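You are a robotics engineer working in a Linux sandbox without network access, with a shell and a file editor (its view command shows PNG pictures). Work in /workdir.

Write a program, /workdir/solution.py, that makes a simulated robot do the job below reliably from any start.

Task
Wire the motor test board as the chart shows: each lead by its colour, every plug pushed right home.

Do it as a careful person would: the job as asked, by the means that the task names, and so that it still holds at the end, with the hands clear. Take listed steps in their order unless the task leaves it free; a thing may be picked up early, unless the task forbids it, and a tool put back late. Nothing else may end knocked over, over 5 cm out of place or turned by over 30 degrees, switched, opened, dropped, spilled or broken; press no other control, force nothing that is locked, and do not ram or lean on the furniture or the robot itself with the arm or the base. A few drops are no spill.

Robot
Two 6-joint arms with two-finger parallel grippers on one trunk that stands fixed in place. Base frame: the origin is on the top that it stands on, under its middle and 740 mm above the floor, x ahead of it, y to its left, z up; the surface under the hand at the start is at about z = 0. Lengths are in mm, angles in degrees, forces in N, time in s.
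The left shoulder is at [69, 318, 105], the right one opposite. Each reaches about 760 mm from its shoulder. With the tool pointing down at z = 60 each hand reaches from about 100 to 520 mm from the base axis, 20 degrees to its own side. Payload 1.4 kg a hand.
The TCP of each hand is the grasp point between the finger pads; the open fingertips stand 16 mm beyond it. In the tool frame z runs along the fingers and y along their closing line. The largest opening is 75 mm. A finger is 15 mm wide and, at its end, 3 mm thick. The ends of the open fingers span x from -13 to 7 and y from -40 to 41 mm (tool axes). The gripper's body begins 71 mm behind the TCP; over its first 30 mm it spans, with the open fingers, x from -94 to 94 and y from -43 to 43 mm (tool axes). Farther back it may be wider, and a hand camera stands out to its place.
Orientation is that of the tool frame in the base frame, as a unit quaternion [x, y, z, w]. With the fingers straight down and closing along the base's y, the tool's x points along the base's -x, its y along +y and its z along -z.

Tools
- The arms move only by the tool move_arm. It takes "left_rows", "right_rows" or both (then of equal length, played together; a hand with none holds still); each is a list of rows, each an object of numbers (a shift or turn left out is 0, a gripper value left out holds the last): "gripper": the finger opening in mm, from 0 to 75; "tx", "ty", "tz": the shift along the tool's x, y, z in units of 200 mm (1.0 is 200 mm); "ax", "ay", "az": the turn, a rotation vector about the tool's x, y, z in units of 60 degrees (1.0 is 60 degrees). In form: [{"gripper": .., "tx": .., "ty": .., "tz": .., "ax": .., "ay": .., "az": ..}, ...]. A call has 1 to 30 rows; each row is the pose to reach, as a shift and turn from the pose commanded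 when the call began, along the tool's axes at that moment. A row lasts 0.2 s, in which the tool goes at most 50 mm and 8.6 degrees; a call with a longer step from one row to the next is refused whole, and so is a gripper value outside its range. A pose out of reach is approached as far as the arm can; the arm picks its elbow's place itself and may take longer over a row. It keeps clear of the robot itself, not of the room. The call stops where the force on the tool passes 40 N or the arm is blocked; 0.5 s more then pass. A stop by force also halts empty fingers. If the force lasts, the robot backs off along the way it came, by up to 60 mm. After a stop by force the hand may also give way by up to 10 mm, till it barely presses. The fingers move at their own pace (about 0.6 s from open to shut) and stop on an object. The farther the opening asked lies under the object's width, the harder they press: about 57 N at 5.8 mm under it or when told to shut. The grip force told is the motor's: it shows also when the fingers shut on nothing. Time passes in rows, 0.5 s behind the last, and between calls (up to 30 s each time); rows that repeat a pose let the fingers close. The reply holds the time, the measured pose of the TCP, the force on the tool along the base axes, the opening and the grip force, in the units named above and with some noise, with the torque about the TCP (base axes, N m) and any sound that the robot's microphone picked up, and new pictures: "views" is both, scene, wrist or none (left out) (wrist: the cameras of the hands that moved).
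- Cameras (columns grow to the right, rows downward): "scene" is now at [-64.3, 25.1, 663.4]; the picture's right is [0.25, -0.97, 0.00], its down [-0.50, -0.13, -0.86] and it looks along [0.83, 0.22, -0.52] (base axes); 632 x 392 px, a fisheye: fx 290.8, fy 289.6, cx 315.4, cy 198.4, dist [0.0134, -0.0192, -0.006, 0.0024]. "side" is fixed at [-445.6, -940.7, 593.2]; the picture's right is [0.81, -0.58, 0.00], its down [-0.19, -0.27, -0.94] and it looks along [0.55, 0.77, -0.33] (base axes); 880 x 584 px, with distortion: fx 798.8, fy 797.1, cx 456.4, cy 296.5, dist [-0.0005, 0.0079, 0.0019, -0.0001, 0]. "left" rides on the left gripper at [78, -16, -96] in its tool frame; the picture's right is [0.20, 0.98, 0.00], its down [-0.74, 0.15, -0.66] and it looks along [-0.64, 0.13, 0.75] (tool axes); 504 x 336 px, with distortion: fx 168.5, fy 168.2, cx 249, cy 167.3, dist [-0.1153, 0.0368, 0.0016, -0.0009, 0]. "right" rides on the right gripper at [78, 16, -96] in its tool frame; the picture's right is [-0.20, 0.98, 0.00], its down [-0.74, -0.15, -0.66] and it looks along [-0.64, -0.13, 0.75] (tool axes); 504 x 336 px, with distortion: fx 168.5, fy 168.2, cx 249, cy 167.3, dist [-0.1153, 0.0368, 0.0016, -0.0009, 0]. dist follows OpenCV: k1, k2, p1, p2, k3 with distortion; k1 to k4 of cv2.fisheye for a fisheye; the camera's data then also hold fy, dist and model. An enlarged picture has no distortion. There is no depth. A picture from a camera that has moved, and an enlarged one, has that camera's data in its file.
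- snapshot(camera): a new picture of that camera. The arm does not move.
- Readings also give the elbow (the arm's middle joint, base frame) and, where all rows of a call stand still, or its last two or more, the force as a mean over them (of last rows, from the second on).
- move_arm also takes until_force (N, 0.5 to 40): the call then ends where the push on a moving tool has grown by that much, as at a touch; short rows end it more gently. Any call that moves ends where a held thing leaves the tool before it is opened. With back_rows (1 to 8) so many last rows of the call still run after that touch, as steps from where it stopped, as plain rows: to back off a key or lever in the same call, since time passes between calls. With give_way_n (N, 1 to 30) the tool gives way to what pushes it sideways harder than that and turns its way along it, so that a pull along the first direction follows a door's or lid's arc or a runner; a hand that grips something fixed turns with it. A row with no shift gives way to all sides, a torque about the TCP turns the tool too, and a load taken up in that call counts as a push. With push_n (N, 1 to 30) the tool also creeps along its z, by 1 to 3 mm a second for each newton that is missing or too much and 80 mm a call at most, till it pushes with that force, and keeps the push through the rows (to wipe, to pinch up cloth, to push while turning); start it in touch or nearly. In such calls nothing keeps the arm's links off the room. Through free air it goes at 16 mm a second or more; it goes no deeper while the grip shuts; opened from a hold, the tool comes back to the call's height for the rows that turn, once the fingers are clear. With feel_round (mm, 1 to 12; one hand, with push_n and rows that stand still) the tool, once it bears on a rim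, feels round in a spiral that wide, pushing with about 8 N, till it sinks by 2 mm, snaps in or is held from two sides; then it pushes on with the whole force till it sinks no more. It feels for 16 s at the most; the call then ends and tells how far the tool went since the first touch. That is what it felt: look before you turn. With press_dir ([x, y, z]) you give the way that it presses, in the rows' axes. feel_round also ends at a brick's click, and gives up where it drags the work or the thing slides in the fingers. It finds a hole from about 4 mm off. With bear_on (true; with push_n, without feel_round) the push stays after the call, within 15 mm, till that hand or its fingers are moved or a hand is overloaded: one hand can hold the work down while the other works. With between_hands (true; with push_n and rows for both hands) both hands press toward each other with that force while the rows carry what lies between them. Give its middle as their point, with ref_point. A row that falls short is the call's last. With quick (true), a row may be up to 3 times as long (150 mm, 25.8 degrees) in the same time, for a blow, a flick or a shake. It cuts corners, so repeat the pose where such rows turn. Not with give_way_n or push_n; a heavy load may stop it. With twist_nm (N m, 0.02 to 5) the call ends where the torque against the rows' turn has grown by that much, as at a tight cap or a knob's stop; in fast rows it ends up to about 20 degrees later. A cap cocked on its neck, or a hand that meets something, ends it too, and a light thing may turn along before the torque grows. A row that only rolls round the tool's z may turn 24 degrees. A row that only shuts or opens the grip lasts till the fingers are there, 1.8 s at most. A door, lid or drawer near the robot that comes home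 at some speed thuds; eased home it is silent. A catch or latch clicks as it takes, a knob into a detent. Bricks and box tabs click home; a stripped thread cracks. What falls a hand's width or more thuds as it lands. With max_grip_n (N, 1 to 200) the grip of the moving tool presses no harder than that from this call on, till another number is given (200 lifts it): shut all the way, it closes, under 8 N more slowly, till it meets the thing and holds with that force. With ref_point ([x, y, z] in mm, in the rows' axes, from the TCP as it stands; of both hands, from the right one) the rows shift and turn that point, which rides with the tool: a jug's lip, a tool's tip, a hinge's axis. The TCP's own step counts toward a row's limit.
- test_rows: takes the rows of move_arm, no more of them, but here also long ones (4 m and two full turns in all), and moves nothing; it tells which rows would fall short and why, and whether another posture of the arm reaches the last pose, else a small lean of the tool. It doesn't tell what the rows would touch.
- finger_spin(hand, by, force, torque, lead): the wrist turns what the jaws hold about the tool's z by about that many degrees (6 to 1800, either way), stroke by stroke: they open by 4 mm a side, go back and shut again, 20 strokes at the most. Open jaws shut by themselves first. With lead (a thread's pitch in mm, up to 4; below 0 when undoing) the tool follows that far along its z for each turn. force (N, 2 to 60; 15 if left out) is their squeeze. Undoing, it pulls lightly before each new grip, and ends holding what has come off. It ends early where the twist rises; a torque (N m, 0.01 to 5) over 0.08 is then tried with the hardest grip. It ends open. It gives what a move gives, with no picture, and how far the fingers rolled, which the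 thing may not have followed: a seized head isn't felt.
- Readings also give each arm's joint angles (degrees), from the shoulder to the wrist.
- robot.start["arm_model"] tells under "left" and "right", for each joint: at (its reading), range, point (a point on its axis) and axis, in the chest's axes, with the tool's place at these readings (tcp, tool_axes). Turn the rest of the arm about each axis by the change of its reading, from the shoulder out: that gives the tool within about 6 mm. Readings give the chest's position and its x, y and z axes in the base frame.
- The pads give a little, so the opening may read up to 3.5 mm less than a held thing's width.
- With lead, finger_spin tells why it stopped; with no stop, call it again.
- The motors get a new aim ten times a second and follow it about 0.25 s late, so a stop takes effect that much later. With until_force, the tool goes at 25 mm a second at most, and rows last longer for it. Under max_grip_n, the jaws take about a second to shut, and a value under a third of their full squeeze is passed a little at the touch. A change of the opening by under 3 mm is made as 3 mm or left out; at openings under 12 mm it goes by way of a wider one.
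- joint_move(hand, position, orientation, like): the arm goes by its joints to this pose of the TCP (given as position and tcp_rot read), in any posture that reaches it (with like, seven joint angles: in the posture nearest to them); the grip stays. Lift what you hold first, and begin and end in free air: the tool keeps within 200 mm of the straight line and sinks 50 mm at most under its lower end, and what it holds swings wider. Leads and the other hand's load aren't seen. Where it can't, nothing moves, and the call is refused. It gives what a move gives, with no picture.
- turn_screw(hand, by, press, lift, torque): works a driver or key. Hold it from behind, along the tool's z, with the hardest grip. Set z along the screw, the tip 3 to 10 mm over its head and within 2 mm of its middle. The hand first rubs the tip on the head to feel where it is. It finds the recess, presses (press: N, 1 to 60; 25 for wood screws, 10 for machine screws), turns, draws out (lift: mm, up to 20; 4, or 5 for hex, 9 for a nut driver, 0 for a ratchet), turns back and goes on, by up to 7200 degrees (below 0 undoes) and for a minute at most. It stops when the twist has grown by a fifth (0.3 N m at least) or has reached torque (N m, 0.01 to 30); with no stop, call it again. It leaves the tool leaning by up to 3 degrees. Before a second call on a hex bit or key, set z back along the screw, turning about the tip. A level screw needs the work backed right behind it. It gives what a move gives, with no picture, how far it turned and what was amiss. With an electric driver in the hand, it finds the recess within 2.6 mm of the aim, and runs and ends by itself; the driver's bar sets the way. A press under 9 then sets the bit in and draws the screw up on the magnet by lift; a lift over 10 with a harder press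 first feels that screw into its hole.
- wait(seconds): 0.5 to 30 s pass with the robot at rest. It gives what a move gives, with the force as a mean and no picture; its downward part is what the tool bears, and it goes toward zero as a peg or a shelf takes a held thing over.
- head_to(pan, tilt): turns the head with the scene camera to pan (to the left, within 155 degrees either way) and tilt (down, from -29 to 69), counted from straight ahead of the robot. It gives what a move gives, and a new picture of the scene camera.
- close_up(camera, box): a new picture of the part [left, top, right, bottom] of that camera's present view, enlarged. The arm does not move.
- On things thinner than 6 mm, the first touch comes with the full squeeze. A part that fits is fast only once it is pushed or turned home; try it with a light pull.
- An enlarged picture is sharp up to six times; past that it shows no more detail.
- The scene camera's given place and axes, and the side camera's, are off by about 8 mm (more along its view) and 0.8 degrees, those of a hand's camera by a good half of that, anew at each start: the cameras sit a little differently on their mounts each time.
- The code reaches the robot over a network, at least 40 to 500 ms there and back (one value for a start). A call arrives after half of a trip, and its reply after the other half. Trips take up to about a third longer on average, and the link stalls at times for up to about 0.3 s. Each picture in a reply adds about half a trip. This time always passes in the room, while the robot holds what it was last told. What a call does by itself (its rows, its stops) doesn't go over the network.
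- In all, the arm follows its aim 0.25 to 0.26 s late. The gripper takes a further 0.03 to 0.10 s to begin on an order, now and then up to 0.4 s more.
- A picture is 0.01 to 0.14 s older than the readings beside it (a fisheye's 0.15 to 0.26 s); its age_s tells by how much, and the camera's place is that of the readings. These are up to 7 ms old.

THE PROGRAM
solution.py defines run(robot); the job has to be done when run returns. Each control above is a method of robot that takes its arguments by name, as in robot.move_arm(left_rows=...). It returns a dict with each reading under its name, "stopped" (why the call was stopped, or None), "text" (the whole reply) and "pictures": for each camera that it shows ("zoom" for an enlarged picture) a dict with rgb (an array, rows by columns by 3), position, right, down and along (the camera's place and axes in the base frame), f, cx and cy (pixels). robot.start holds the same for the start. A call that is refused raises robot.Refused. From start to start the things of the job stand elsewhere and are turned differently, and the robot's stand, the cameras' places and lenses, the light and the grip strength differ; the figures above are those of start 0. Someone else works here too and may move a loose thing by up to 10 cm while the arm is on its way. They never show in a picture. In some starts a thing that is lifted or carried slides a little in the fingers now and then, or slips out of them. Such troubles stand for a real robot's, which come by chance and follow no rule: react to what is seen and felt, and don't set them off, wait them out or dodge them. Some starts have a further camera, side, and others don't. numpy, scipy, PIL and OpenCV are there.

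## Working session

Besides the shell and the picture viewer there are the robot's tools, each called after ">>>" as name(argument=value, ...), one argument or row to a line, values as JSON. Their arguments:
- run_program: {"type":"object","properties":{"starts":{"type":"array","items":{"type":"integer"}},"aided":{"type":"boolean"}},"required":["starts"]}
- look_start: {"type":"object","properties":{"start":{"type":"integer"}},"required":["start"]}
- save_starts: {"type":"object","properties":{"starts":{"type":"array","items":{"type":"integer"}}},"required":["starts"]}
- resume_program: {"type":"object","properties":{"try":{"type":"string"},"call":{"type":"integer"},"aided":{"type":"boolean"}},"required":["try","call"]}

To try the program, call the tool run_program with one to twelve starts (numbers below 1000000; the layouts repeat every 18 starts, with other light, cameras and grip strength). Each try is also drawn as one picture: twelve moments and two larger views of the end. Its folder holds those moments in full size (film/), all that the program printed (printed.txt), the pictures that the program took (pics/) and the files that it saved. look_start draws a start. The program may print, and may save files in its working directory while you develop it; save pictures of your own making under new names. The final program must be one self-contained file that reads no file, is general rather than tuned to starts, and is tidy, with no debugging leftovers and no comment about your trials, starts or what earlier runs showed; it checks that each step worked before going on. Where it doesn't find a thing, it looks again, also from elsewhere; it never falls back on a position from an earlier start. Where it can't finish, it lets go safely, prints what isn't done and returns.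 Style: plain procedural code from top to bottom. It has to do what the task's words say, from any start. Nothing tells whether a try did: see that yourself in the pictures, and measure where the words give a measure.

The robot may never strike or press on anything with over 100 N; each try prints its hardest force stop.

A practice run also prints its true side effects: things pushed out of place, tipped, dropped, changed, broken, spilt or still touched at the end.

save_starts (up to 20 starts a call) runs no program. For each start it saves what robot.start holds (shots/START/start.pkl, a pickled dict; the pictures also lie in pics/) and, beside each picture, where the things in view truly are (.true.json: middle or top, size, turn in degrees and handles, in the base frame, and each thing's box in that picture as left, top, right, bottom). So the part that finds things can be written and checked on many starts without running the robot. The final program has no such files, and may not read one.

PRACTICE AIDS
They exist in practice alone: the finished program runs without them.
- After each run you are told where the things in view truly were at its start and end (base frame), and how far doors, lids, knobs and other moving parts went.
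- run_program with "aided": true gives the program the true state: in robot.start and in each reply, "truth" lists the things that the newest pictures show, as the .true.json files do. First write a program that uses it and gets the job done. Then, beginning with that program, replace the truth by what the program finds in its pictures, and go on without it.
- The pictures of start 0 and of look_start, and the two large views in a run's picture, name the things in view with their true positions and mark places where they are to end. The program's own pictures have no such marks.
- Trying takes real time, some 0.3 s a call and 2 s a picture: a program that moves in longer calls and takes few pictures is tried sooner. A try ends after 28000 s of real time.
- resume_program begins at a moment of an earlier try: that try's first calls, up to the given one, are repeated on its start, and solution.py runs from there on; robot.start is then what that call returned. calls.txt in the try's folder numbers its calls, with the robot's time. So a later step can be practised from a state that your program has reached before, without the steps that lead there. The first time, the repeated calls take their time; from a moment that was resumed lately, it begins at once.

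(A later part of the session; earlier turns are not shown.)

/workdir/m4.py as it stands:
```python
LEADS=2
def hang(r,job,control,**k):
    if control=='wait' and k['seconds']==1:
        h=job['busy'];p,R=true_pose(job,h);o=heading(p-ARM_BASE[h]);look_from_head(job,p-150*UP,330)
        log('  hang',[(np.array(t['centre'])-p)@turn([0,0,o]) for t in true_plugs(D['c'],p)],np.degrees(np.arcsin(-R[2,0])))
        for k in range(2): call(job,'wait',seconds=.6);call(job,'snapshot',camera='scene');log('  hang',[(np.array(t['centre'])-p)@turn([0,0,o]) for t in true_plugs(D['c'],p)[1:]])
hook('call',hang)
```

```bash
cd /workdir && wc -l src/*.py dbg.py m3.py m4.py && cat src/p1_head.py src/p2_arm.py
```

```text
  132 src/p1_head.py
  189 src/p2_arm.py
  314 src/p3_cam.py
  301 src/p4_see.py
  370 src/p5_job.py
  106 src/p9_run.py
   37 dbg.py
   32 m3.py
    7 m4.py
 1488 total
"""Wire the motor test board as its chart shows.

The robot finds the board, reads the chart and calibrates its arms and cameras
on the sockets. Then, plug by plug, it picks the plug off the table, swings it
upright between the fingers against the side of a block, aims the pin with the
hand's camera and pushes until the plug snaps home.

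Lengths are in mm and angles in degrees. A pose is (position, rotation matrix).
A plug is (middle, unit vector toward its pin). All state lives in the dict `job`.
"""
import itertools

import cv2
import numpy as np
from scipy import ndimage
from scipy.optimize import least_squares
from scipy.spatial.transform import Rotation

# The board, in its own frame: origin under POWER, x toward the motors.
SOCKETS = {
    "A": (116, 114), "B": (116, 38), "C": (116, -38), "D": (116, -114),
    "1": (42, 78), "2": (42, 28), "3": (42, -28), "4": (42, -78), "POWER": (0, 0),
    "BATTERY": (-72, 90), "FUSE IN": (-72, -40), "FUSE OUT": (-72, -108),
}
PATTERN = np.array(list(SOCKETS.values()), float)
TOP = 30.0
# Boxes are (x from, x to, y from, y to, height).
PLATE = (-123, 177, -180, 180, 12)
BLOCKS = [(-25, 59, -104, 104, TOP), (-104, -56, 60, 140, TOP), (-104, -56, -138, -14, TOP)]
MOTORS = [box for y in (114, 38, -38, -114)
          for box in ((90, 166, y - 28, y + 28, TOP), (135, 165, y - 22, y + 20, 50))]
DRIVER_GREEN = np.array([0.83, 1.0, 0.79])
# The chart draws the board to scale; these are its sheet's corners in that drawing.
SHEET = np.array([[213, 210], [213, -210], [-126, -210], [-126, 210]], float)

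# A plug's outline: distance from its middle toward the pin, and radius there.
PLUG_ALONG = np.array([-22.5, -13.5, -13.4, -11.0, 13.5, 13.6, 22.5])
PLUG_RADIUS = np.array([2.5, 3.5, 4.5, 5.9, 5.9, 2.75, 2.75])
PIN_END, SHOULDER, HEEL, BODY_RADIUS, PIN_RADIUS = 22.5, 13.5, -11.0, 5.9, 2.75
HANG_OUT, HANG_DOWN = 50.0, 215.0  # where a lead's other end hangs from the hand that holds one plug
CARRY_HEIGHT = 340.0
HUES = {"red": 2, "yellow": 47, "green": 135, "blue": 222}
COLOURS = [*HUES, "white", "black"]

# The arms.
HANDS = ("left", "right")
ARM_BASE = {"left": np.array([60.0, 300, 105]), "right": np.array([60.0, -300, 105])}
MIRROR = {"left": -1, "right": 1}
SHOULDER_OUT, UPPER_ARM, FOREARM, WRIST, ELBOW_BEND = 20.0, 264.0, 252.25, 74.0, 13.76
WRIST_TO_TCP = np.array([44.0, 0, 166.3])
JOINT_MIN = np.array([-148.0, -88, 22, -88, 2, -118])
JOINT_MAX = np.array([173.0, 118, 175, 88, 178, 118])
JOINT_STEP = np.array([5.0, 5, 6, 7, 7, 7])
STIFFNESS = np.radians([80, 80, 80, 12, 12, 12])  # N m per degree
FRICTION = np.array([0.25, 0.65, 0.7, 0.6, 0.5, 0.35])  # degrees that a joint trails its command
SAG = np.array([0, 0.07, 0.07, 0.5, 1.0, 0])  # degrees per N m that the readings miss
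LINK_MASS = np.array([1.47, 0.98, 0.47, 0.4, 0.7])
UP = np.array([0.0, 0, 1])
PAD = np.array([-1.0, 0, 10])  # where the fingers press on a plug, in the tool's frame
GRIP_AT = -5.5  # where along a plug they take it
LIGHT_GRIP = 1.5  # N; lets a plug swing between the pads
HELD_ANGLE = 20.0  # held at this angle to the fingers, a plug points about straight away from the wrist


class Trouble(Exception):
    """A step did not work; the text says how."""


# ---------------------------------------------------------------- geometry

def unit(v):
    v = np.asarray(v, float)
    return v / np.maximum(np.linalg.norm(v, axis=-1, keepdims=True), 1e-9)


def length(v):
    return np.linalg.norm(v, axis=-1)


def turn(vector):
    """Rotation matrix of a rotation vector in degrees."""
    return cv2.Rodrigues(np.radians(np.asarray(vector, float)))[0]


def turn_between(first, second):
    """Rotation vector, in the first frame's axes, that takes it to the second."""
    return Rotation.from_matrix(first.T @ second).as_rotvec(degrees=True)


def heading(v):
    return np.degrees(np.arctan2(v[1], v[0]))


def direction(azimuth, elevation=0.0):
    a, e = np.broadcast_arrays(np.radians(azimuth), np.radians(elevation))
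    return np.stack([np.cos(a) * np.cos(e), np.sin(a) * np.cos(e), np.sin(e)], -1)


def wrap(angle):
    return (angle + 180) % 360 - 180


def at_height(points, z):
    xy = np.asarray(points, float)[..., :2]
    return np.concatenate([xy, np.full_like(xy[..., :1], z)], -1)


def circle(count):
    return direction(np.arange(count) * 360 / count)[:, :2]


def ramp(value, zero, one):
    return np.clip((value - zero) / (one - zero), 0, 1)


def tool_rotation(azimuth, tilt):
    """Fingers down, swung by tilt toward azimuth; the camera is on the opposite side."""
    return turn([0, 0, azimuth]) @ turn([0, 180 - tilt, 0])


def from_board(board, points):
    return np.asarray(points, float) @ turn([0, 0, board[2]]).T + at_height(board, 0)


def to_board(board, points):
    return (np.asarray(points, float) - at_height(board, 0)) @ turn([0, 0, board[2]])


def socket_place(board, name):
    return from_board(board, at_height(SOCKETS[name], TOP))


# ---------------------------------------------------------------- arm model

def chain(hand, joints):
    """Each joint's axis and a point on it, and the tool's pose."""
    mirror = MIRROR[hand]
    swing = turn([0, 0, mirror * joints[0]])
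    pitches = np.cumsum(joints[1:4]) - [0, ELBOW_BEND, 0]
    points = [ARM_BASE[hand], ARM_BASE[hand] + SHOULDER_OUT * swing[:, 0]]
    for link, pitch in zip((UPPER_ARM, FOREARM, WRIST), np.radians(pitches)):
        points.append(points[-1] + link * (np.sin(pitch) * swing[:, 0] + np.cos(pitch) * UP))
    wrist = swing @ turn([0, pitches[2], 0])
    tool = wrist @ turn([mirror * (joints[4] - 90), 0, 0]) @ turn([0, 0, mirror * joints[5]])
    axes = [mirror * UP, *[swing[:, 1]] * 3, mirror * wrist[:, 0], mirror * tool[:, 2]]
    return np.array(axes), np.array(points + points[-1:]), (points[-1] + tool @ WRIST_TO_TCP, tool)


def pose_of(hand, joints):
    return chain(hand, joints)[2]


def joints_of(hand, pose):
    """Inverse of pose_of; beyond the arm's reach the elbow comes out straight."""
    mirror = MIRROR[hand]
    wrist = pose[0] - pose[1] @ WRIST_TO_TCP - ARM_BASE[hand]
    tool = turn([0, 0, -heading(wrist)]) @ pose[1]
    pitch = np.arctan2(tool[0, 2], tool[2, 2]) % (2 * np.pi)
    out = np.hypot(wrist[0], wrist[1]) - SHOULDER_OUT - WRIST * np.sin(pitch)
    rise = wrist[2] - WRIST * np.cos(pitch)
    cosine = (out ** 2 + rise ** 2 - UPPER_ARM ** 2 - FOREARM ** 2) / (2 * UPPER_ARM * FOREARM)
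    elbow = np.arccos(min(1.0, max(-1.0, cosine)))
    shoulder = np.arctan2(out, rise) - np.arctan2(FOREARM * np.sin(elbow), UPPER_ARM + FOREARM * np.cos(elbow))
    joints = [mirror * np.arctan2(wrist[1], wrist[0]), shoulder, elbow, pitch - shoulder - elbow,
              mirror * np.arctan2(-tool[1, 2], np.hypot(tool[1, 0], tool[1, 1])),
              mirror * np.arctan2(tool[1, 0], tool[1, 1])]
    return np.degrees(joints) + [0, 0, ELBOW_BEND, -ELBOW_BEND, 90, 0]


def levers(hand, joints, point):
    """How far a point that rides with the tool moves per radian of each joint (6 by 3)."""
    axes, pivots, _ = chain(hand, joints)
    return np.cross(axes, point - pivots)


def droop(hand, joints):
    """How far the arm's weight bends each joint beyond its reading."""
    axes, pivots, (_, tool) = chain(hand, joints)
    centres = np.vstack([(pivots[1:5] + pivots[2:6]) / 2, pivots[5] + tool @ [10, 0, 80]])
    moments = np.array([LINK_MASS[max(j - 1, 0):] @ (centres[max(j - 1, 0):] - pivots[j]) for j in range(6)])
    return SAG * 9.81e-3 * (axes[:, 1] * moments[:, 0] - axes[:, 0] * moments[:, 1])


def read_pose(job, hand):
    reply = job["reply"]
    return np.array(reply[hand + "_position"], float), Rotation.from_quat(reply[hand + "_tcp_rot"]).as_matrix()


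def read_joints(job, hand):
    return joints_of(hand, read_pose(job, hand))


def true_pose(job, hand, joints=None):
    """Where the tool really is when the motors stand at these angles (default: now)."""
    joints = read_joints(job, hand) if joints is None else joints
    position, rotation = pose_of(hand, joints + job["offset"][hand] + droop(hand, joints))
    return position + job["shift"][hand], rotation


def motor_angles(job, hand, pose):
    joints = joints_of(hand, (pose[0] - job["shift"][hand], pose[1]))
    return joints - job["offset"][hand] - droop(hand, joints)


def slack(job, hand, pose):
    """Degrees left to the nearest joint limit at a pose; below 0 it is out of reach."""
    joints = joints_of(hand, (pose[0] - job["shift"][hand], pose[1]))
    motors = joints - job["offset"][hand]
    return min((motors - JOINT_MIN).min(), (JOINT_MAX - motors).min(), joints[2] - JOINT_MIN[2])


# ---------------------------------------------------------------- moving

def call(job, control, **arguments):
    reply = getattr(job["robot"], control)(**arguments)
    if "left_position" in reply:
        job["reply"] = reply
    for line in reply["text"].splitlines():
        if line.startswith("heard"):
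            job["sounds"] += [sound for sound in ("snap", "pop") if sound in line]
    return reply


def joint_move(job, hand, joints):
    """Go to motor angles in free air; afterwards the command is known exactly."""
    position, rotation = pose_of(hand, joints)
    reply = call(job, "joint_move", hand=hand, position=position.tolist(),
                 orientation=Rotation.from_matrix(rotation).as_quat().tolist(),
                 like=np.insert(joints, 2, 0).tolist())
    job["command"][hand] = read_joints(job, hand) if reply["stopped"] else joints


def drive(job, hand, aims, step=40.0, grip=None, **options):
    """Command a list of motor angles in turn, in rows of at most step mm."""
    path = [job["command"][hand]]
    for aim in aims:
        aim = np.clip(aim, JOINT_MIN - [0, 0, 5, 0, 0, 0], JOINT_MAX)
        for count in itertools.count(1):
            between = np.linspace(path[-1], aim, count + 1)
            poses = [pose_of(hand, joints) for joints in between]
            if all(length(b[0] - a[0]) <= step and length(turn_between(a[1], b[1])) <= 8.3
                   for a, b in zip(poses, poses[1:])):
                break
        path += list(between[1:])
    for first in range(1, len(path), 30):
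        origin, axes = pose_of(hand, path[first - 1])
        rows = []
        for joints in path[first:first + 30]:
            position, rotation = pose_of(hand, joints)
            values = np.r_[(position - origin) @ axes / 200, turn_between(axes, rotation) / 60]
            rows.append(dict(zip(("tx", "ty", "tz", "ax", "ay", "az"), values.tolist())))
            job["command"][hand] = joints
        if grip is not None:
            rows[0]["gripper"] = float(grip)
        reply = call(job, "move_arm", **{hand + "_rows": rows}, **options)
        if reply["stopped"]:
            job["command"][hand] = read_joints(job, hand)
            raise Trouble(reply["stopped"])


def move(job, hand, poses, **options):
    """Take the real tool through poses, leading each joint by what its friction holds back."""
    last, aims = read_joints(job, hand), []
    for pose in poses:
        joints = motor_angles(job, hand, pose)
        aims.append(joints + FRICTION * np.clip((joints - last) / 0.15, -1, 1))
        last = joints
    drive(job, hand, aims, **options)


def line(start, end, step=25.0):
    """Poses along the straight way from one pose (left out) to another."""
    spin = turn_between(start[1], end[1])
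    count = int(max(length(end[0] - start[0]) / step, length(spin) / 7)) + 1
    return [(start[0] + part * (end[0] - start[0]), start[1] @ turn(part * spin))
            for part in np.arange(1, count + 1) / count]


def slide(job, hand, pose, step=25.0, **options):
    move(job, hand, line(true_pose(job, hand), pose, step), **options)


def tool_point(pose, point):
    return pose[0] + pose[1] @ point


def pushing(hand, joints, point, force):
    """The command that makes a point of the tool push with a force while the motors stand at these angles."""
    return joints + levers(hand, joints, tool_point(pose_of(hand, joints), point)) @ force / 1000 / STIFFNESS


def come_down(job, hand, point, target, tolerance, beyond):
    """Aim a point of the tool at a target with the wrist, then lower it there from the shoulder."""
    for tries_left in range(7, -1, -1):
        joints, command = read_joints(job, hand), job["command"][hand].copy()
        arms = np.radians(levers(hand, joints, tool_point(pose_of(hand, joints), point))[[1, 3, 4]])
        change = np.linalg.solve(arms.T, target - tool_point(true_pose(job, hand), point))
        misses = np.abs(change[1:]) * length(arms[1:])
        if misses.max() < tolerance or not tries_left:
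            break
        for joint, angle, miss in zip((3, 4), change[1:], misses):
            if miss >= tolerance:
                lead = max(FRICTION[joint], np.sign(angle) * (command[joint] - joints[joint]))
                command[joint] = joints[joint] + angle + np.sign(angle) * lead
        drive(job, hand, [command])
    command[1] = joints[1] + change[0] + FRICTION[1] + beyond / length(arms[0])
    drive(job, hand, [command], step=8)


def relax(job, hand):
    drive(job, hand, [read_joints(job, hand)])


def set_grip(job, hand, opening, force=200):
    drive(job, hand, [job["command"][hand]], grip=opening, max_grip_n=force)


def opening(job, hand):
    return job["reply"][hand + "_opening"]
```

```bash
cd /workdir && cat src/p5_job.py src/p9_run.py
```

```text
# ---------------------------------------------------------------- picking

def grasp_pose(job, plug, tilt, roll=0, twist=0):
    """The tool's pose with its pads on a lying plug and its tips on what the plug lies on."""
    azimuth = heading(plug[1]) + 180 + twist
    rotation = turn(roll * direction(azimuth)) @ tool_rotation(azimuth, tilt)
    grip = plug[0] + GRIP_AT * plug[1]
    corners = grip + (list(itertools.product((-4, 7), (-7, 7), (16,))) - PAD) @ rotation.T
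    floor = max(ground(job, corners).max(), grip[2] - BODY_RADIUS)
    return grip - rotation @ PAD + (floor - corners[:, 2].min()) * UP, rotation


def backed_off(pose, distance):
    return pose[0] + distance * unit(UP - pose[1][:, 2]), pose[1]


def can_stand(job, hand, pose, gap):
    """Whether the tool can come down to a pose."""
    above = backed_off(pose, 45)
    return (slack(job, hand, pose) > 3 and slack(job, hand, above) > 1
            and clear(job, pose, gap, 10) and clear(job, above, gap + 12, 10))


def grasp_choices():
    """(cost, tilt, roll, twist), best first; from a cost of 200 on, a grasp is only good for moving the plug."""
    choices = []
    for tilt, roll, twist, flip in itertools.product(range(-25, 46, 5), (0, 8, -8, 16, -16),
                                                     (0, 15, -15, 30, -30, 45, -45), (0, 180)):
        usable = not flip and tilt <= 10 and abs(twist) <= 30 and abs(roll) <= 8
        choices.append((2 * abs(roll) + 1.5 * abs(twist) + (tilt + 25 if usable else 200 + abs(tilt)),
                        tilt, roll, twist + flip))
    return sorted(choices)


def plan_grasp(job, hand, plug):
    """The cost and the pose of a hand's best grasp on a plug."""
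    for cost, *angles in grasp_choices():
        pose = grasp_pose(job, plug, *angles)
        if can_stand(job, hand, pose, 22):
            return cost, pose
    return np.inf, None


def holds_plug(job, hand):
    return 7.5 < opening(job, hand) < 12


def pick(job, hand, colour, plug):
    """Take a plug off the table; returns the plug in the tool's frame."""
    for _ in range(4):
        pose = plan_grasp(job, hand, plug)[1]
        if pose is None:
            raise Trouble("the plug is out of reach")
        above = backed_off(pose, 45)
        travel(job, hand, above, 0 if length(true_pose(job, hand)[0] - above[0]) < 60 else 140, grip=40)
        found = find_plugs(job, look_from_hand(job, hand, ball(plug[0], 55)), colour, plug[0], 55)
        found = [other for other, quality in found if quality > 0.5]
        if not found:
            job["mistaken"].append(plug[0])
            raise Trouble("the plug is not where it seemed to be")
        expected, plug = plug, min(found, key=lambda other: length(other[0] - plug[0]))
        pose = plan_grasp(job, hand, plug)[1]
        if pose and length(plug[0] - expected[0]) < 14 and plug[1] @ expected[1] > 0.95:
            break
    else:
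        raise Trouble("the plug does not show clearly")
    slide(job, hand, (pose[0] + 18 * UP, pose[1]), 15, grip=24)
    come_down(job, hand, PAD, tool_point(pose, PAD), 1.3, 2)
    set_grip(job, hand, 0)
    position, rotation = true_pose(job, hand)
    if not holds_plug(job, hand):
        raise Trouble("the fingers did not close on the plug alone")
    slide(job, hand, backed_off(pose, 45), 15)
    return (plug[0] - position) @ rotation * [1, 0, 1], unit(plug[1] @ rotation * [1, 0, 1])


def let_go(job, hand):
    """Open the fingers a little and draw them off."""
    relax(job, hand)
    set_grip(job, hand, 26)
    slide(job, hand, backed_off(true_pose(job, hand), 55), 15)


# ---------------------------------------------------------------- standing a plug up

def held_angle(held):
    return np.degrees(np.arctan2(held[1][0], held[1][2]))


def hinge(held):
    """The point that a held plug turns about between the pads."""
    return held[0] + HEEL * held[1]


def swung(held, angle):
    way = turn([0, angle, 0]) @ UP
    return hinge(held) - HEEL * way, way


def look_at_held(job, hand, held):
    """An enlarged picture of the held plug's front end, as a view in the tool's frame."""
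    pose = true_pose(job, hand)
    return in_frame(look_from_hand(job, hand, ball(tool_point(pose, held[0] + SHOULDER * held[1]), 20)), pose)


def edge_score(view, image, middles, ways):
    """How sharply an image changes across the outlines of plugs' shoulders and pins (0 to 1)."""
    rays = unit(middles + SHOULDER * ways - view["place"])
    sides = unit(np.cross(ways, rays))[:, None]
    forward = np.cross(rays[:, None], sides)
    squash = np.abs((ways * rays).sum(-1))[:, None, None] + 0.02
    # A probe lies on a circle round the plug: (along the plug, radius, angle from straight ahead).
    probes = [(SHOULDER - 0.1, BODY_RADIUS - 0.1, angle) for angle in (12, 34, 46, 58)]
    probes += [(11, BODY_RADIUS, 90), (19.5, PIN_RADIUS, 90), (20.7, PIN_RADIUS, 90)]
    probes += [(PIN_END, 1.75, angle) for angle in (5, 18, 32, 45)]
    along, radius, angle = np.vstack([probes, np.array(probes) * [1, 1, -1]]).T[..., None]
    sine, cosine = np.sin(np.radians(angle)), np.cos(np.radians(angle))
    points = middles[:, None] + along * ways[:, None] + radius * (sine * sides + squash * cosine * forward)
    normals = 0.2 * unit(squash * sine * sides + cosine * forward)
    steps = length(sample(image, to_pixel(view, points + normals)) - sample(image, to_pixel(view, points - normals)))
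    return (steps / (steps + 0.4)).mean(1)


def fit_held(views, held, slide_spread, angle_spread):
    """The held plug as the pictures show it, given what was expected and how surely; and how clear it is."""
    images = [cv2.GaussianBlur(np.log(view["rgb"] + 15), (0, 0), 1.2) for view in views]
    across = unit(np.cross([0, 1, 0], pin_end(held) - views[0]["place"]))

    def plugs(changes):
        ways = direction(0, 90 - held_angle(held) - changes[:, 2])
        return hinge(held) + changes[:, :1] * across + changes[:, 1:2] * [0, 1, 0] - HEEL * ways, ways

    def score(changes):
        edges = np.mean([edge_score(view, image, *plugs(changes)) for view, image in zip(views, images)], 0)
        return edges - 0.012 * np.log1p((changes / [slide_spread, 1, angle_spread]) ** 2).sum(1)

    grid = np.array(list(itertools.product(np.arange(-11, 11, 0.3), (-1.2, -0.6, 0, 0.6, 1.2), range(-28, 29, 2))))
    best, clearness = max((best_of(score, start, [0.2, 0.3, 1], 5, 100) for start in grid[score(grid).argsort()[-5:]]),
                          key=lambda fit: fit[1])
    middles, ways = plugs(best[None])
    return (middles[0], ways[0]), clearness


def stand_off(lean):
    """How far a plug's heel is from a wall that its front end touches, at a lean in radians."""
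    return np.maximum((PIN_END - PIN_RADIUS - HEEL) * np.sin(lean) + PIN_RADIUS,
                      (SHOULDER - HEEL) * np.sin(lean) + BODY_RADIUS * np.cos(lean))


def swing_pose(held, wall, part):
    """The tool's pose when part (0 to 1) of the swing against a wall is done."""
    spot, normal = wall
    first_tilt = max(HELD_ANGLE, held_angle(held) - 55)
    rotation = tool_rotation(heading(normal), first_tilt + min(part, 1) * (HELD_ANGLE - first_tilt))
    lean = np.radians(held_angle(held) - first_tilt) * (1 - part)
    heel = spot + stand_off(lean) * normal + (PIN_END - PIN_RADIUS - HEEL) * np.cos(lean) * UP
    return heel - rotation @ hinge(held), rotation


def swing(job, hand, held, wall):
    """Hold the plug lightly and draw its pin against a wall; returns how it should be held then."""
    def out(pose):
        return (tool_point(pose, hinge(held)) - wall[0]) @ wall[1]

    position, rotation = swing_pose(held, wall, 0)
    start = (position + 4 * wall[1], rotation)
    slide(job, hand, (start[0] + 16 * UP, rotation), 15)
    come_down(job, hand, PAD, tool_point(start, PAD), 1.8, 0)
    set_grip(job, hand, 0, LIGHT_GRIP)
    parts, done = np.linspace(1.2, 0, 25), 0
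    outs = [out(swing_pose(held, wall, part)) for part in parts]
    for _ in range(12):
        aim = motor_angles(job, hand, swing_pose(held, wall, min(done + 0.35, 1.05)))
        drive(job, hand, [aim + job["command"][hand] - read_joints(job, hand)], step=6)
        pose = true_pose(job, hand)
        done = np.interp(out(pose), outs, parts)
        if out(pose) < BODY_RADIUS + 1.2:
            break
    set_grip(job, hand, 0)
    leans = np.arange(-15, 60)
    return swung(held, HELD_ANGLE + np.interp(out(pose), stand_off(np.radians(leans)), leans))


def find_wall(job, hand, held, sockets):
    """A spot on a block's side, near the sockets, where a hand can swing its plug: (spot, normal)."""
    walls = []
    for x0, x1, y0, y1, _ in BLOCKS:
        walls += [((x, y), azimuth) for x, azimuth in ((x0, 180), (x1, 0)) for y in np.arange(y0 + 14, y1 - 13, 12)]
        walls += [((x, y), azimuth) for y, azimuth in ((y0, -90), (y1, 90)) for x in np.arange(x0 + 14, x1 - 13, 10)]
    middle = np.mean([SOCKETS[name] for name in sockets], 0)
    for place, azimuth in sorted(walls, key=lambda wall: length(wall[0] - middle)):
        wall = (from_board(job["board"], at_height(place, TOP - 8)), direction(azimuth + job["board"][2]))
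        if ground(job, wall[0] + 28 * wall[1]) < TOP and all(
                can_stand(job, hand, swing_pose(held, wall, part), 24) for part in (0, 0.5, 1)):
            return wall
    return None


def stand_up(job, hand, held, sockets):
    """Bring the held plug in line with the fingers; returns it and the view that shows it so."""
    wall = find_wall(job, hand, held, sockets)
    if wall is None:
        raise Trouble("there is no room to stand the plug up")
    spread = 4
    for attempt in range(5):
        rotation = swing_pose(held, wall, 0)[1]
        showing = (at_height(wall[0], TOP + (8 if attempt else 16)) - rotation @ pin_end(held), rotation)
        if attempt:
            slide(job, hand, (true_pose(job, hand)[0] + 4 * wall[1] + 20 * UP, rotation), 12)
        travel(job, hand, showing, 0 if attempt else 130)
        view = look_at_held(job, hand, held)
        held, clearness = fit_held([view], held, 3, spread)
        if not holds_plug(job, hand) or clearness < 0.3 or not -13 < hinge(held)[0] < 1 or held_angle(held) < 2:
            raise Trouble("the plug has slipped in the fingers")
        if held_angle(held) < HELD_ANGLE + 9:
            return held, view
        held, spread = swing(job, hand, held, wall), 10
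    raise Trouble("the plug does not swing")


# ---------------------------------------------------------------- plugging in

def pin_end(plug):
    return plug[0] + PIN_END * plug[1]


def upright_pose(held, azimuth, place):
    """The tool's pose that holds the plug upright with the end of its pin at a place."""
    rotation = tool_rotation(azimuth, held_angle(held))
    return place - rotation @ pin_end(held), rotation


def way_in(job, hand, held, name):
    """An azimuth at which a hand can push its plug into a socket, or None."""
    socket = socket_place(job["board"], name)
    outward = np.clip(heading(socket - ARM_BASE[hand]), -60, 60)
    for azimuth in outward + np.array([0, 20, -20, 40, -40, 60, -60, 80, -80]):
        if can_stand(job, hand, upright_pose(held, azimuth, socket - 9 * UP), 26):
            return azimuth
    return None


def sunk(job, hand, held):
    """How far the pin's end is below the sockets' tops."""
    return TOP - tool_point(true_pose(job, hand), pin_end(held))[2]


def touch_and_look(job, hand, held, view, name, azimuth, side):
    """Rest the pin beside a socket; returns the held plug and the socket's place as they show there."""
    socket = socket_place(job["board"], name)
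    beside = socket + 2 * direction(azimuth) + 9.5 * side * direction(azimuth + 90)
    above = upright_pose(held, azimuth, beside + 10 * UP)
    travel(job, hand, above, 0 if length(true_pose(job, hand)[0] - above[0]) < 45 else 125)
    come_down(job, hand, pin_end(held), beside, 2, 7)
    close = look_at_held(job, hand, held)
    held, _ = fit_held([close, view], held, 2, 3)
    pose = true_pose(job, hand)
    ray = unit(pin_end(held) - close["place"])
    depth_error = sunk(job, hand, held) / (pose[1] @ ray)[2]
    seen = disc_middle(out_of_frame(close, pose), socket)
    if seen is not None and length(seen - socket) < 4:
        socket = seen
    return (held[0] + np.clip(depth_error, -6, 6) * ray, held[1]), socket


def push_home(job, hand, held, azimuth, socket):
    """Set the pin on a socket and push; returns whether the plug snapped in."""
    slide(job, hand, upright_pose(held, azimuth, socket + 7 * UP), 12)
    job["sounds"].clear()
    come_down(job, hand, pin_end(held), socket, 0.6, 8)
    if sunk(job, hand, held) < 0.8:
        return False
    home = motor_angles(job, hand, upright_pose(held, azimuth, socket - 9 * UP))
    for force in (10, 18, 25, 32):
        drive(job, hand, [pushing(hand, home, pin_end(held), -force * UP)], step=10)
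        if "snap" in job["sounds"] and force > 10:
            break
    relax(job, hand)
    return job["sounds"][-1:] == ["snap"] and sunk(job, hand, held) > 6


def plug_in(job, hand, held, view, name):
    azimuth = way_in(job, hand, held, name)
    if azimuth is None:
        raise Trouble(f"socket {name} is out of reach")
    for side in (1, -1, 1):
        held, socket = touch_and_look(job, hand, held, view, name, azimuth, side * (np.sign(azimuth) or 1))
        if not holds_plug(job, hand):
            raise Trouble("the plug has slipped out of the fingers")
        for ahead in (0, 1.5, -1.5):
            if push_home(job, hand, held, azimuth, socket + ahead * direction(azimuth)):
                return
    raise Trouble(f"the plug does not go into socket {name}")


# ---------------------------------------------------------------- laying plugs down

def flat_room(job, plug):
    """How much level, empty ground lies all round a plug, up to 50 mm."""
    radii = np.arange(5, 55, 5)
    points = plug[0] + radii[:, None, None] * at_height(circle(16), 0)
    level = np.abs(ground(job, points) + BODY_RADIUS - plug[0][2]) < 1
    return 5 * np.cumprod((level & (room_around(job, points + 30 * UP) > 14)).all(1)).sum()


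def lying_at(job, place, azimuth):
    return at_height(place, ground(job, place) + BODY_RADIUS), direction(azimuth)


def handiness(job, hand, plug):
    """A quick guess at the cost of a hand's grasp on a plug that comes to lie about like this."""
    for tilt in (-25, -15, -5, 5):
        poses = [backed_off(grasp_pose(job, plug, tilt, 0, twist), 45) for twist in (-12, 12)]
        if all(slack(job, hand, pose) > 4 for pose in poses) and clear(job, grasp_pose(job, plug, tilt), 22, 25):
            return tilt + 25
    return 200


def spots_near(job, name):
    """Ways for a plug to lie while the other end of its lead is in a socket."""
    socket = socket_place(job["board"], name)
    spots = [lying_at(job, socket + distance * direction(azimuth), azimuth)
             for distance in (165, 150, 180, 135, 195) for azimuth in range(0, 360, 8)]
    return [spot for spot in spots if spot[0][2] < TOP and flat_room(job, spot) >= 20]


def hanging_pose(job, hand, held, place, height):
    """A pose of the tool at that height from which the lead's other plug hangs over a place."""
    outward = heading(place - ARM_BASE[hand])
    pose = (at_height(place - HANG_OUT * direction(outward), 0), tool_rotation(outward, max(35, held_angle(held) - 35)))
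    return true_pose(job, hand, raised(job, hand, pose, height, 700))


def lay_other_plug(job, hand, held, colour, sockets):
    """Lift the whole lead and lay its hanging plug down where it can be taken later."""
    middle = np.mean([socket_place(job["board"], name) for name in sockets], 0)
    spot, way = min(spots_near(job, sockets[0]), key=lambda spot: (
        handiness(job, hand, spot) - 2.5 * flat_room(job, spot) + 1.5 * max(0, length(spot[0] - middle) - 165)))
    foot = spot + PIN_END * way
    job["last seen"][colour] = [spot]
    travel(job, hand, hanging_pose(job, hand, held, foot, CARRY_HEIGHT), CARRY_HEIGHT, HANG_DOWN)
    call(job, "wait", seconds=1.0)
    if not holds_plug(job, hand):
        raise Trouble("the plug has slipped out of the fingers")
    move(job, hand, [hanging_pose(job, hand, held, foot - back * way, spot[2] + HANG_DOWN - down)
                     for back, down in ((0, -30), (0, 15), (25, 40), (70, 65), (120, 80))], step=16)


def put_down(job, hand, held, colour, taker):
    """Lay the held plug down where the taker can get a good grasp on it."""
    tethers = [name for name in job["wiring"][colour] if name in job["seated"]]
    places = [(x, y, 0) for x in range(-100, 101, 50) for y in (-250, 250, -320, 320)] + [(-190, 0, 0)]
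    spots = spots_near(job, tethers[0]) if tethers else [
        lying_at(job, place, azimuth) for place in from_board(job["board"], places) for azimuth in range(0, 360, 30)]
    forward, here = np.sign(held[1][0]), true_pose(job, hand)[0]
    tilt = np.clip(held_angle(held) - 90 * forward, -25, 35)
    for spot in sorted(spots, key=lambda spot: (handiness(job, taker, spot) - 2 * flat_room(job, spot)
                                                + 0.05 * length(spot[0] - here))):
        for lean in (0, 12, -12, 24):
            position, rotation = grasp_pose(job, spot, tilt + lean, 0, 90 - 90 * forward)
            lowest = tool_point((position, rotation), pin_end(held))[2]
            pose = (position + max(3, spot[0][2] - lowest) * UP, rotation)
            if can_stand(job, hand, pose, 26):
                travel(job, hand, pose, 130 if tethers else 160)
                let_go(job, hand)
                job["last seen"][colour] = [spot[0]]
                return
    raise Trouble("there is nowhere to put the plug down")


# ---------------------------------------------------------------- the job

def locate(job, colour):
    """The loose plugs of a colour; the head looks where they last were, then all over, round the arms."""
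    x, y, _ = job["board"]
    wide = [(450, y + 440), (220, y + 450), (480, y - 420), (x, y), (200, y - 420)]
    places = [(place, 150) for place in job["last seen"].get(colour, [])] + [(place, 330) for place in wide]
    for outward, radius in ((50, 215), (-35, 380), (10, 400)):
        for place, size in places:
            place = at_height(place, 0)
            hand = "left" if place[1] > 0 else "right"
            for each in sorted(HANDS, key=lambda each: each == hand):
                park(job, each, *((outward, radius) if each == hand else ()))
            found = find_plugs(job, look_from_head(job, place, size), colour, place, size + 30)
            for (middle, _), quality in found[:3] if size > 150 else []:
                found = find_plugs(job, look_from_head(job, middle, 150), colour, middle, 180)
                if any(quality > 0.5 for _, quality in found):
                    break
            plugs = [plug for plug, quality in found if quality > 0.5
                     and all(length(plug[0] - other) > 12 for other in job["mistaken"])]
            if plugs:
                job["last seen"][colour] = [plugs[0][0]]
                return plugs[:2]
    job["mistaken"].clear()
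    raise Trouble(f"no loose {colour} plug is in sight")


def next_plug(job, colour, sockets):
    """Put a plug into the first of its lead's empty sockets, or else move it to where that can be done."""
    usual = swung((PAD - GRIP_AT * direction(0), direction(0)), HELD_ANGLE)
    takers = [hand for hand in HANDS if all(way_in(job, hand, usual, name) is not None for name in sockets)]
    takers = takers or [hand for hand in HANDS if way_in(job, hand, usual, sockets[0]) is not None]
    if not takers:
        raise Trouble(f"socket {sockets[0]} is out of reach")
    cost, hand, plug = min(((plan_grasp(job, hand, plug)[0] + 200 * (hand not in takers), hand, plug)
                            for plug in locate(job, colour) for hand in HANDS), key=lambda choice: choice[0])
    park(job, HANDS[hand == "left"])
    job["busy"] = hand
    held = job["held"] = pick(job, hand, colour, plug)
    if hand not in takers or not 0 < held_angle(held) < 103 or find_wall(job, hand, held, sockets) is None:
        put_down(job, hand, held, colour, hand if hand in takers else takers[0])
        return
    if len(sockets) == 2:
        lay_other_plug(job, hand, held, colour, sockets)
    job["held"], view = stand_up(job, hand, held, job["wiring"][colour])
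    plug_in(job, hand, job["held"], view, sockets[0])
    job["seated"][sockets[0]] = colour
    let_go(job, hand)


def free_hand(job, colour):
    """After a mishap, put down whatever the busy hand holds and draw it off."""
    hand = job["busy"]
    try:
        if holds_plug(job, hand):
            set_grip(job, hand, 0)
            put_down(job, hand, job["held"], colour, hand)
        else:
            let_go(job, hand)
    except Trouble:
        drive(job, hand, [read_joints(job, hand)], grip=26)


def empty_sockets(job, colour):
    return [name for name in job["wiring"][colour] if name not in job["seated"]]


def wire(job, colour):
    for _ in range(7):
        if not empty_sockets(job, colour):
            return
        try:
            next_plug(job, colour, empty_sockets(job, colour))
        except Trouble as trouble:
            print(f"{colour} lead: {trouble}")
            free_hand(job, colour)


def new_job(robot):
    job = {"robot": robot, "reply": robot.start, "sounds": [], "seated": {}, "last seen": {},
           "mistaken": [], "busy": "left", "held": None,
           "chart": [], "walls": [], "heaps": np.zeros((200, 400)),
           "eye": np.array(robot.start["pictures"]["scene"]["position"], float),
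           "offset": {hand: np.zeros(6) for hand in HANDS}, "shift": {hand: np.zeros(3) for hand in HANDS},
           "mount": {camera: np.zeros(6) for camera in ("scene",) + HANDS},
           "balance": {camera: np.ones(3) for camera in ("scene",) + HANDS}}
    job["command"] = {hand: read_joints(job, hand) for hand in HANDS}
    job["whole"] = robot.start["pictures"]
    job["camera"] = {hand: in_frame(as_view(job["whole"][hand]), read_pose(job, hand)) for hand in HANDS}
    return job


def prepare(job):
    find_board(job)
    for hand in HANDS:
        park(job, hand)
        joint_move(job, hand, job["command"][hand])
    survey(job)
    calibrate(job)
    survey(job)


def lead_order(job):
    """Far sockets before near ones, and inner before outer."""
    first = {colour: SOCKETS[names[0]] for colour, names in job["wiring"].items()}
    return sorted(first, key=lambda colour: (-first[colour][0], abs(first[colour][1])))
```

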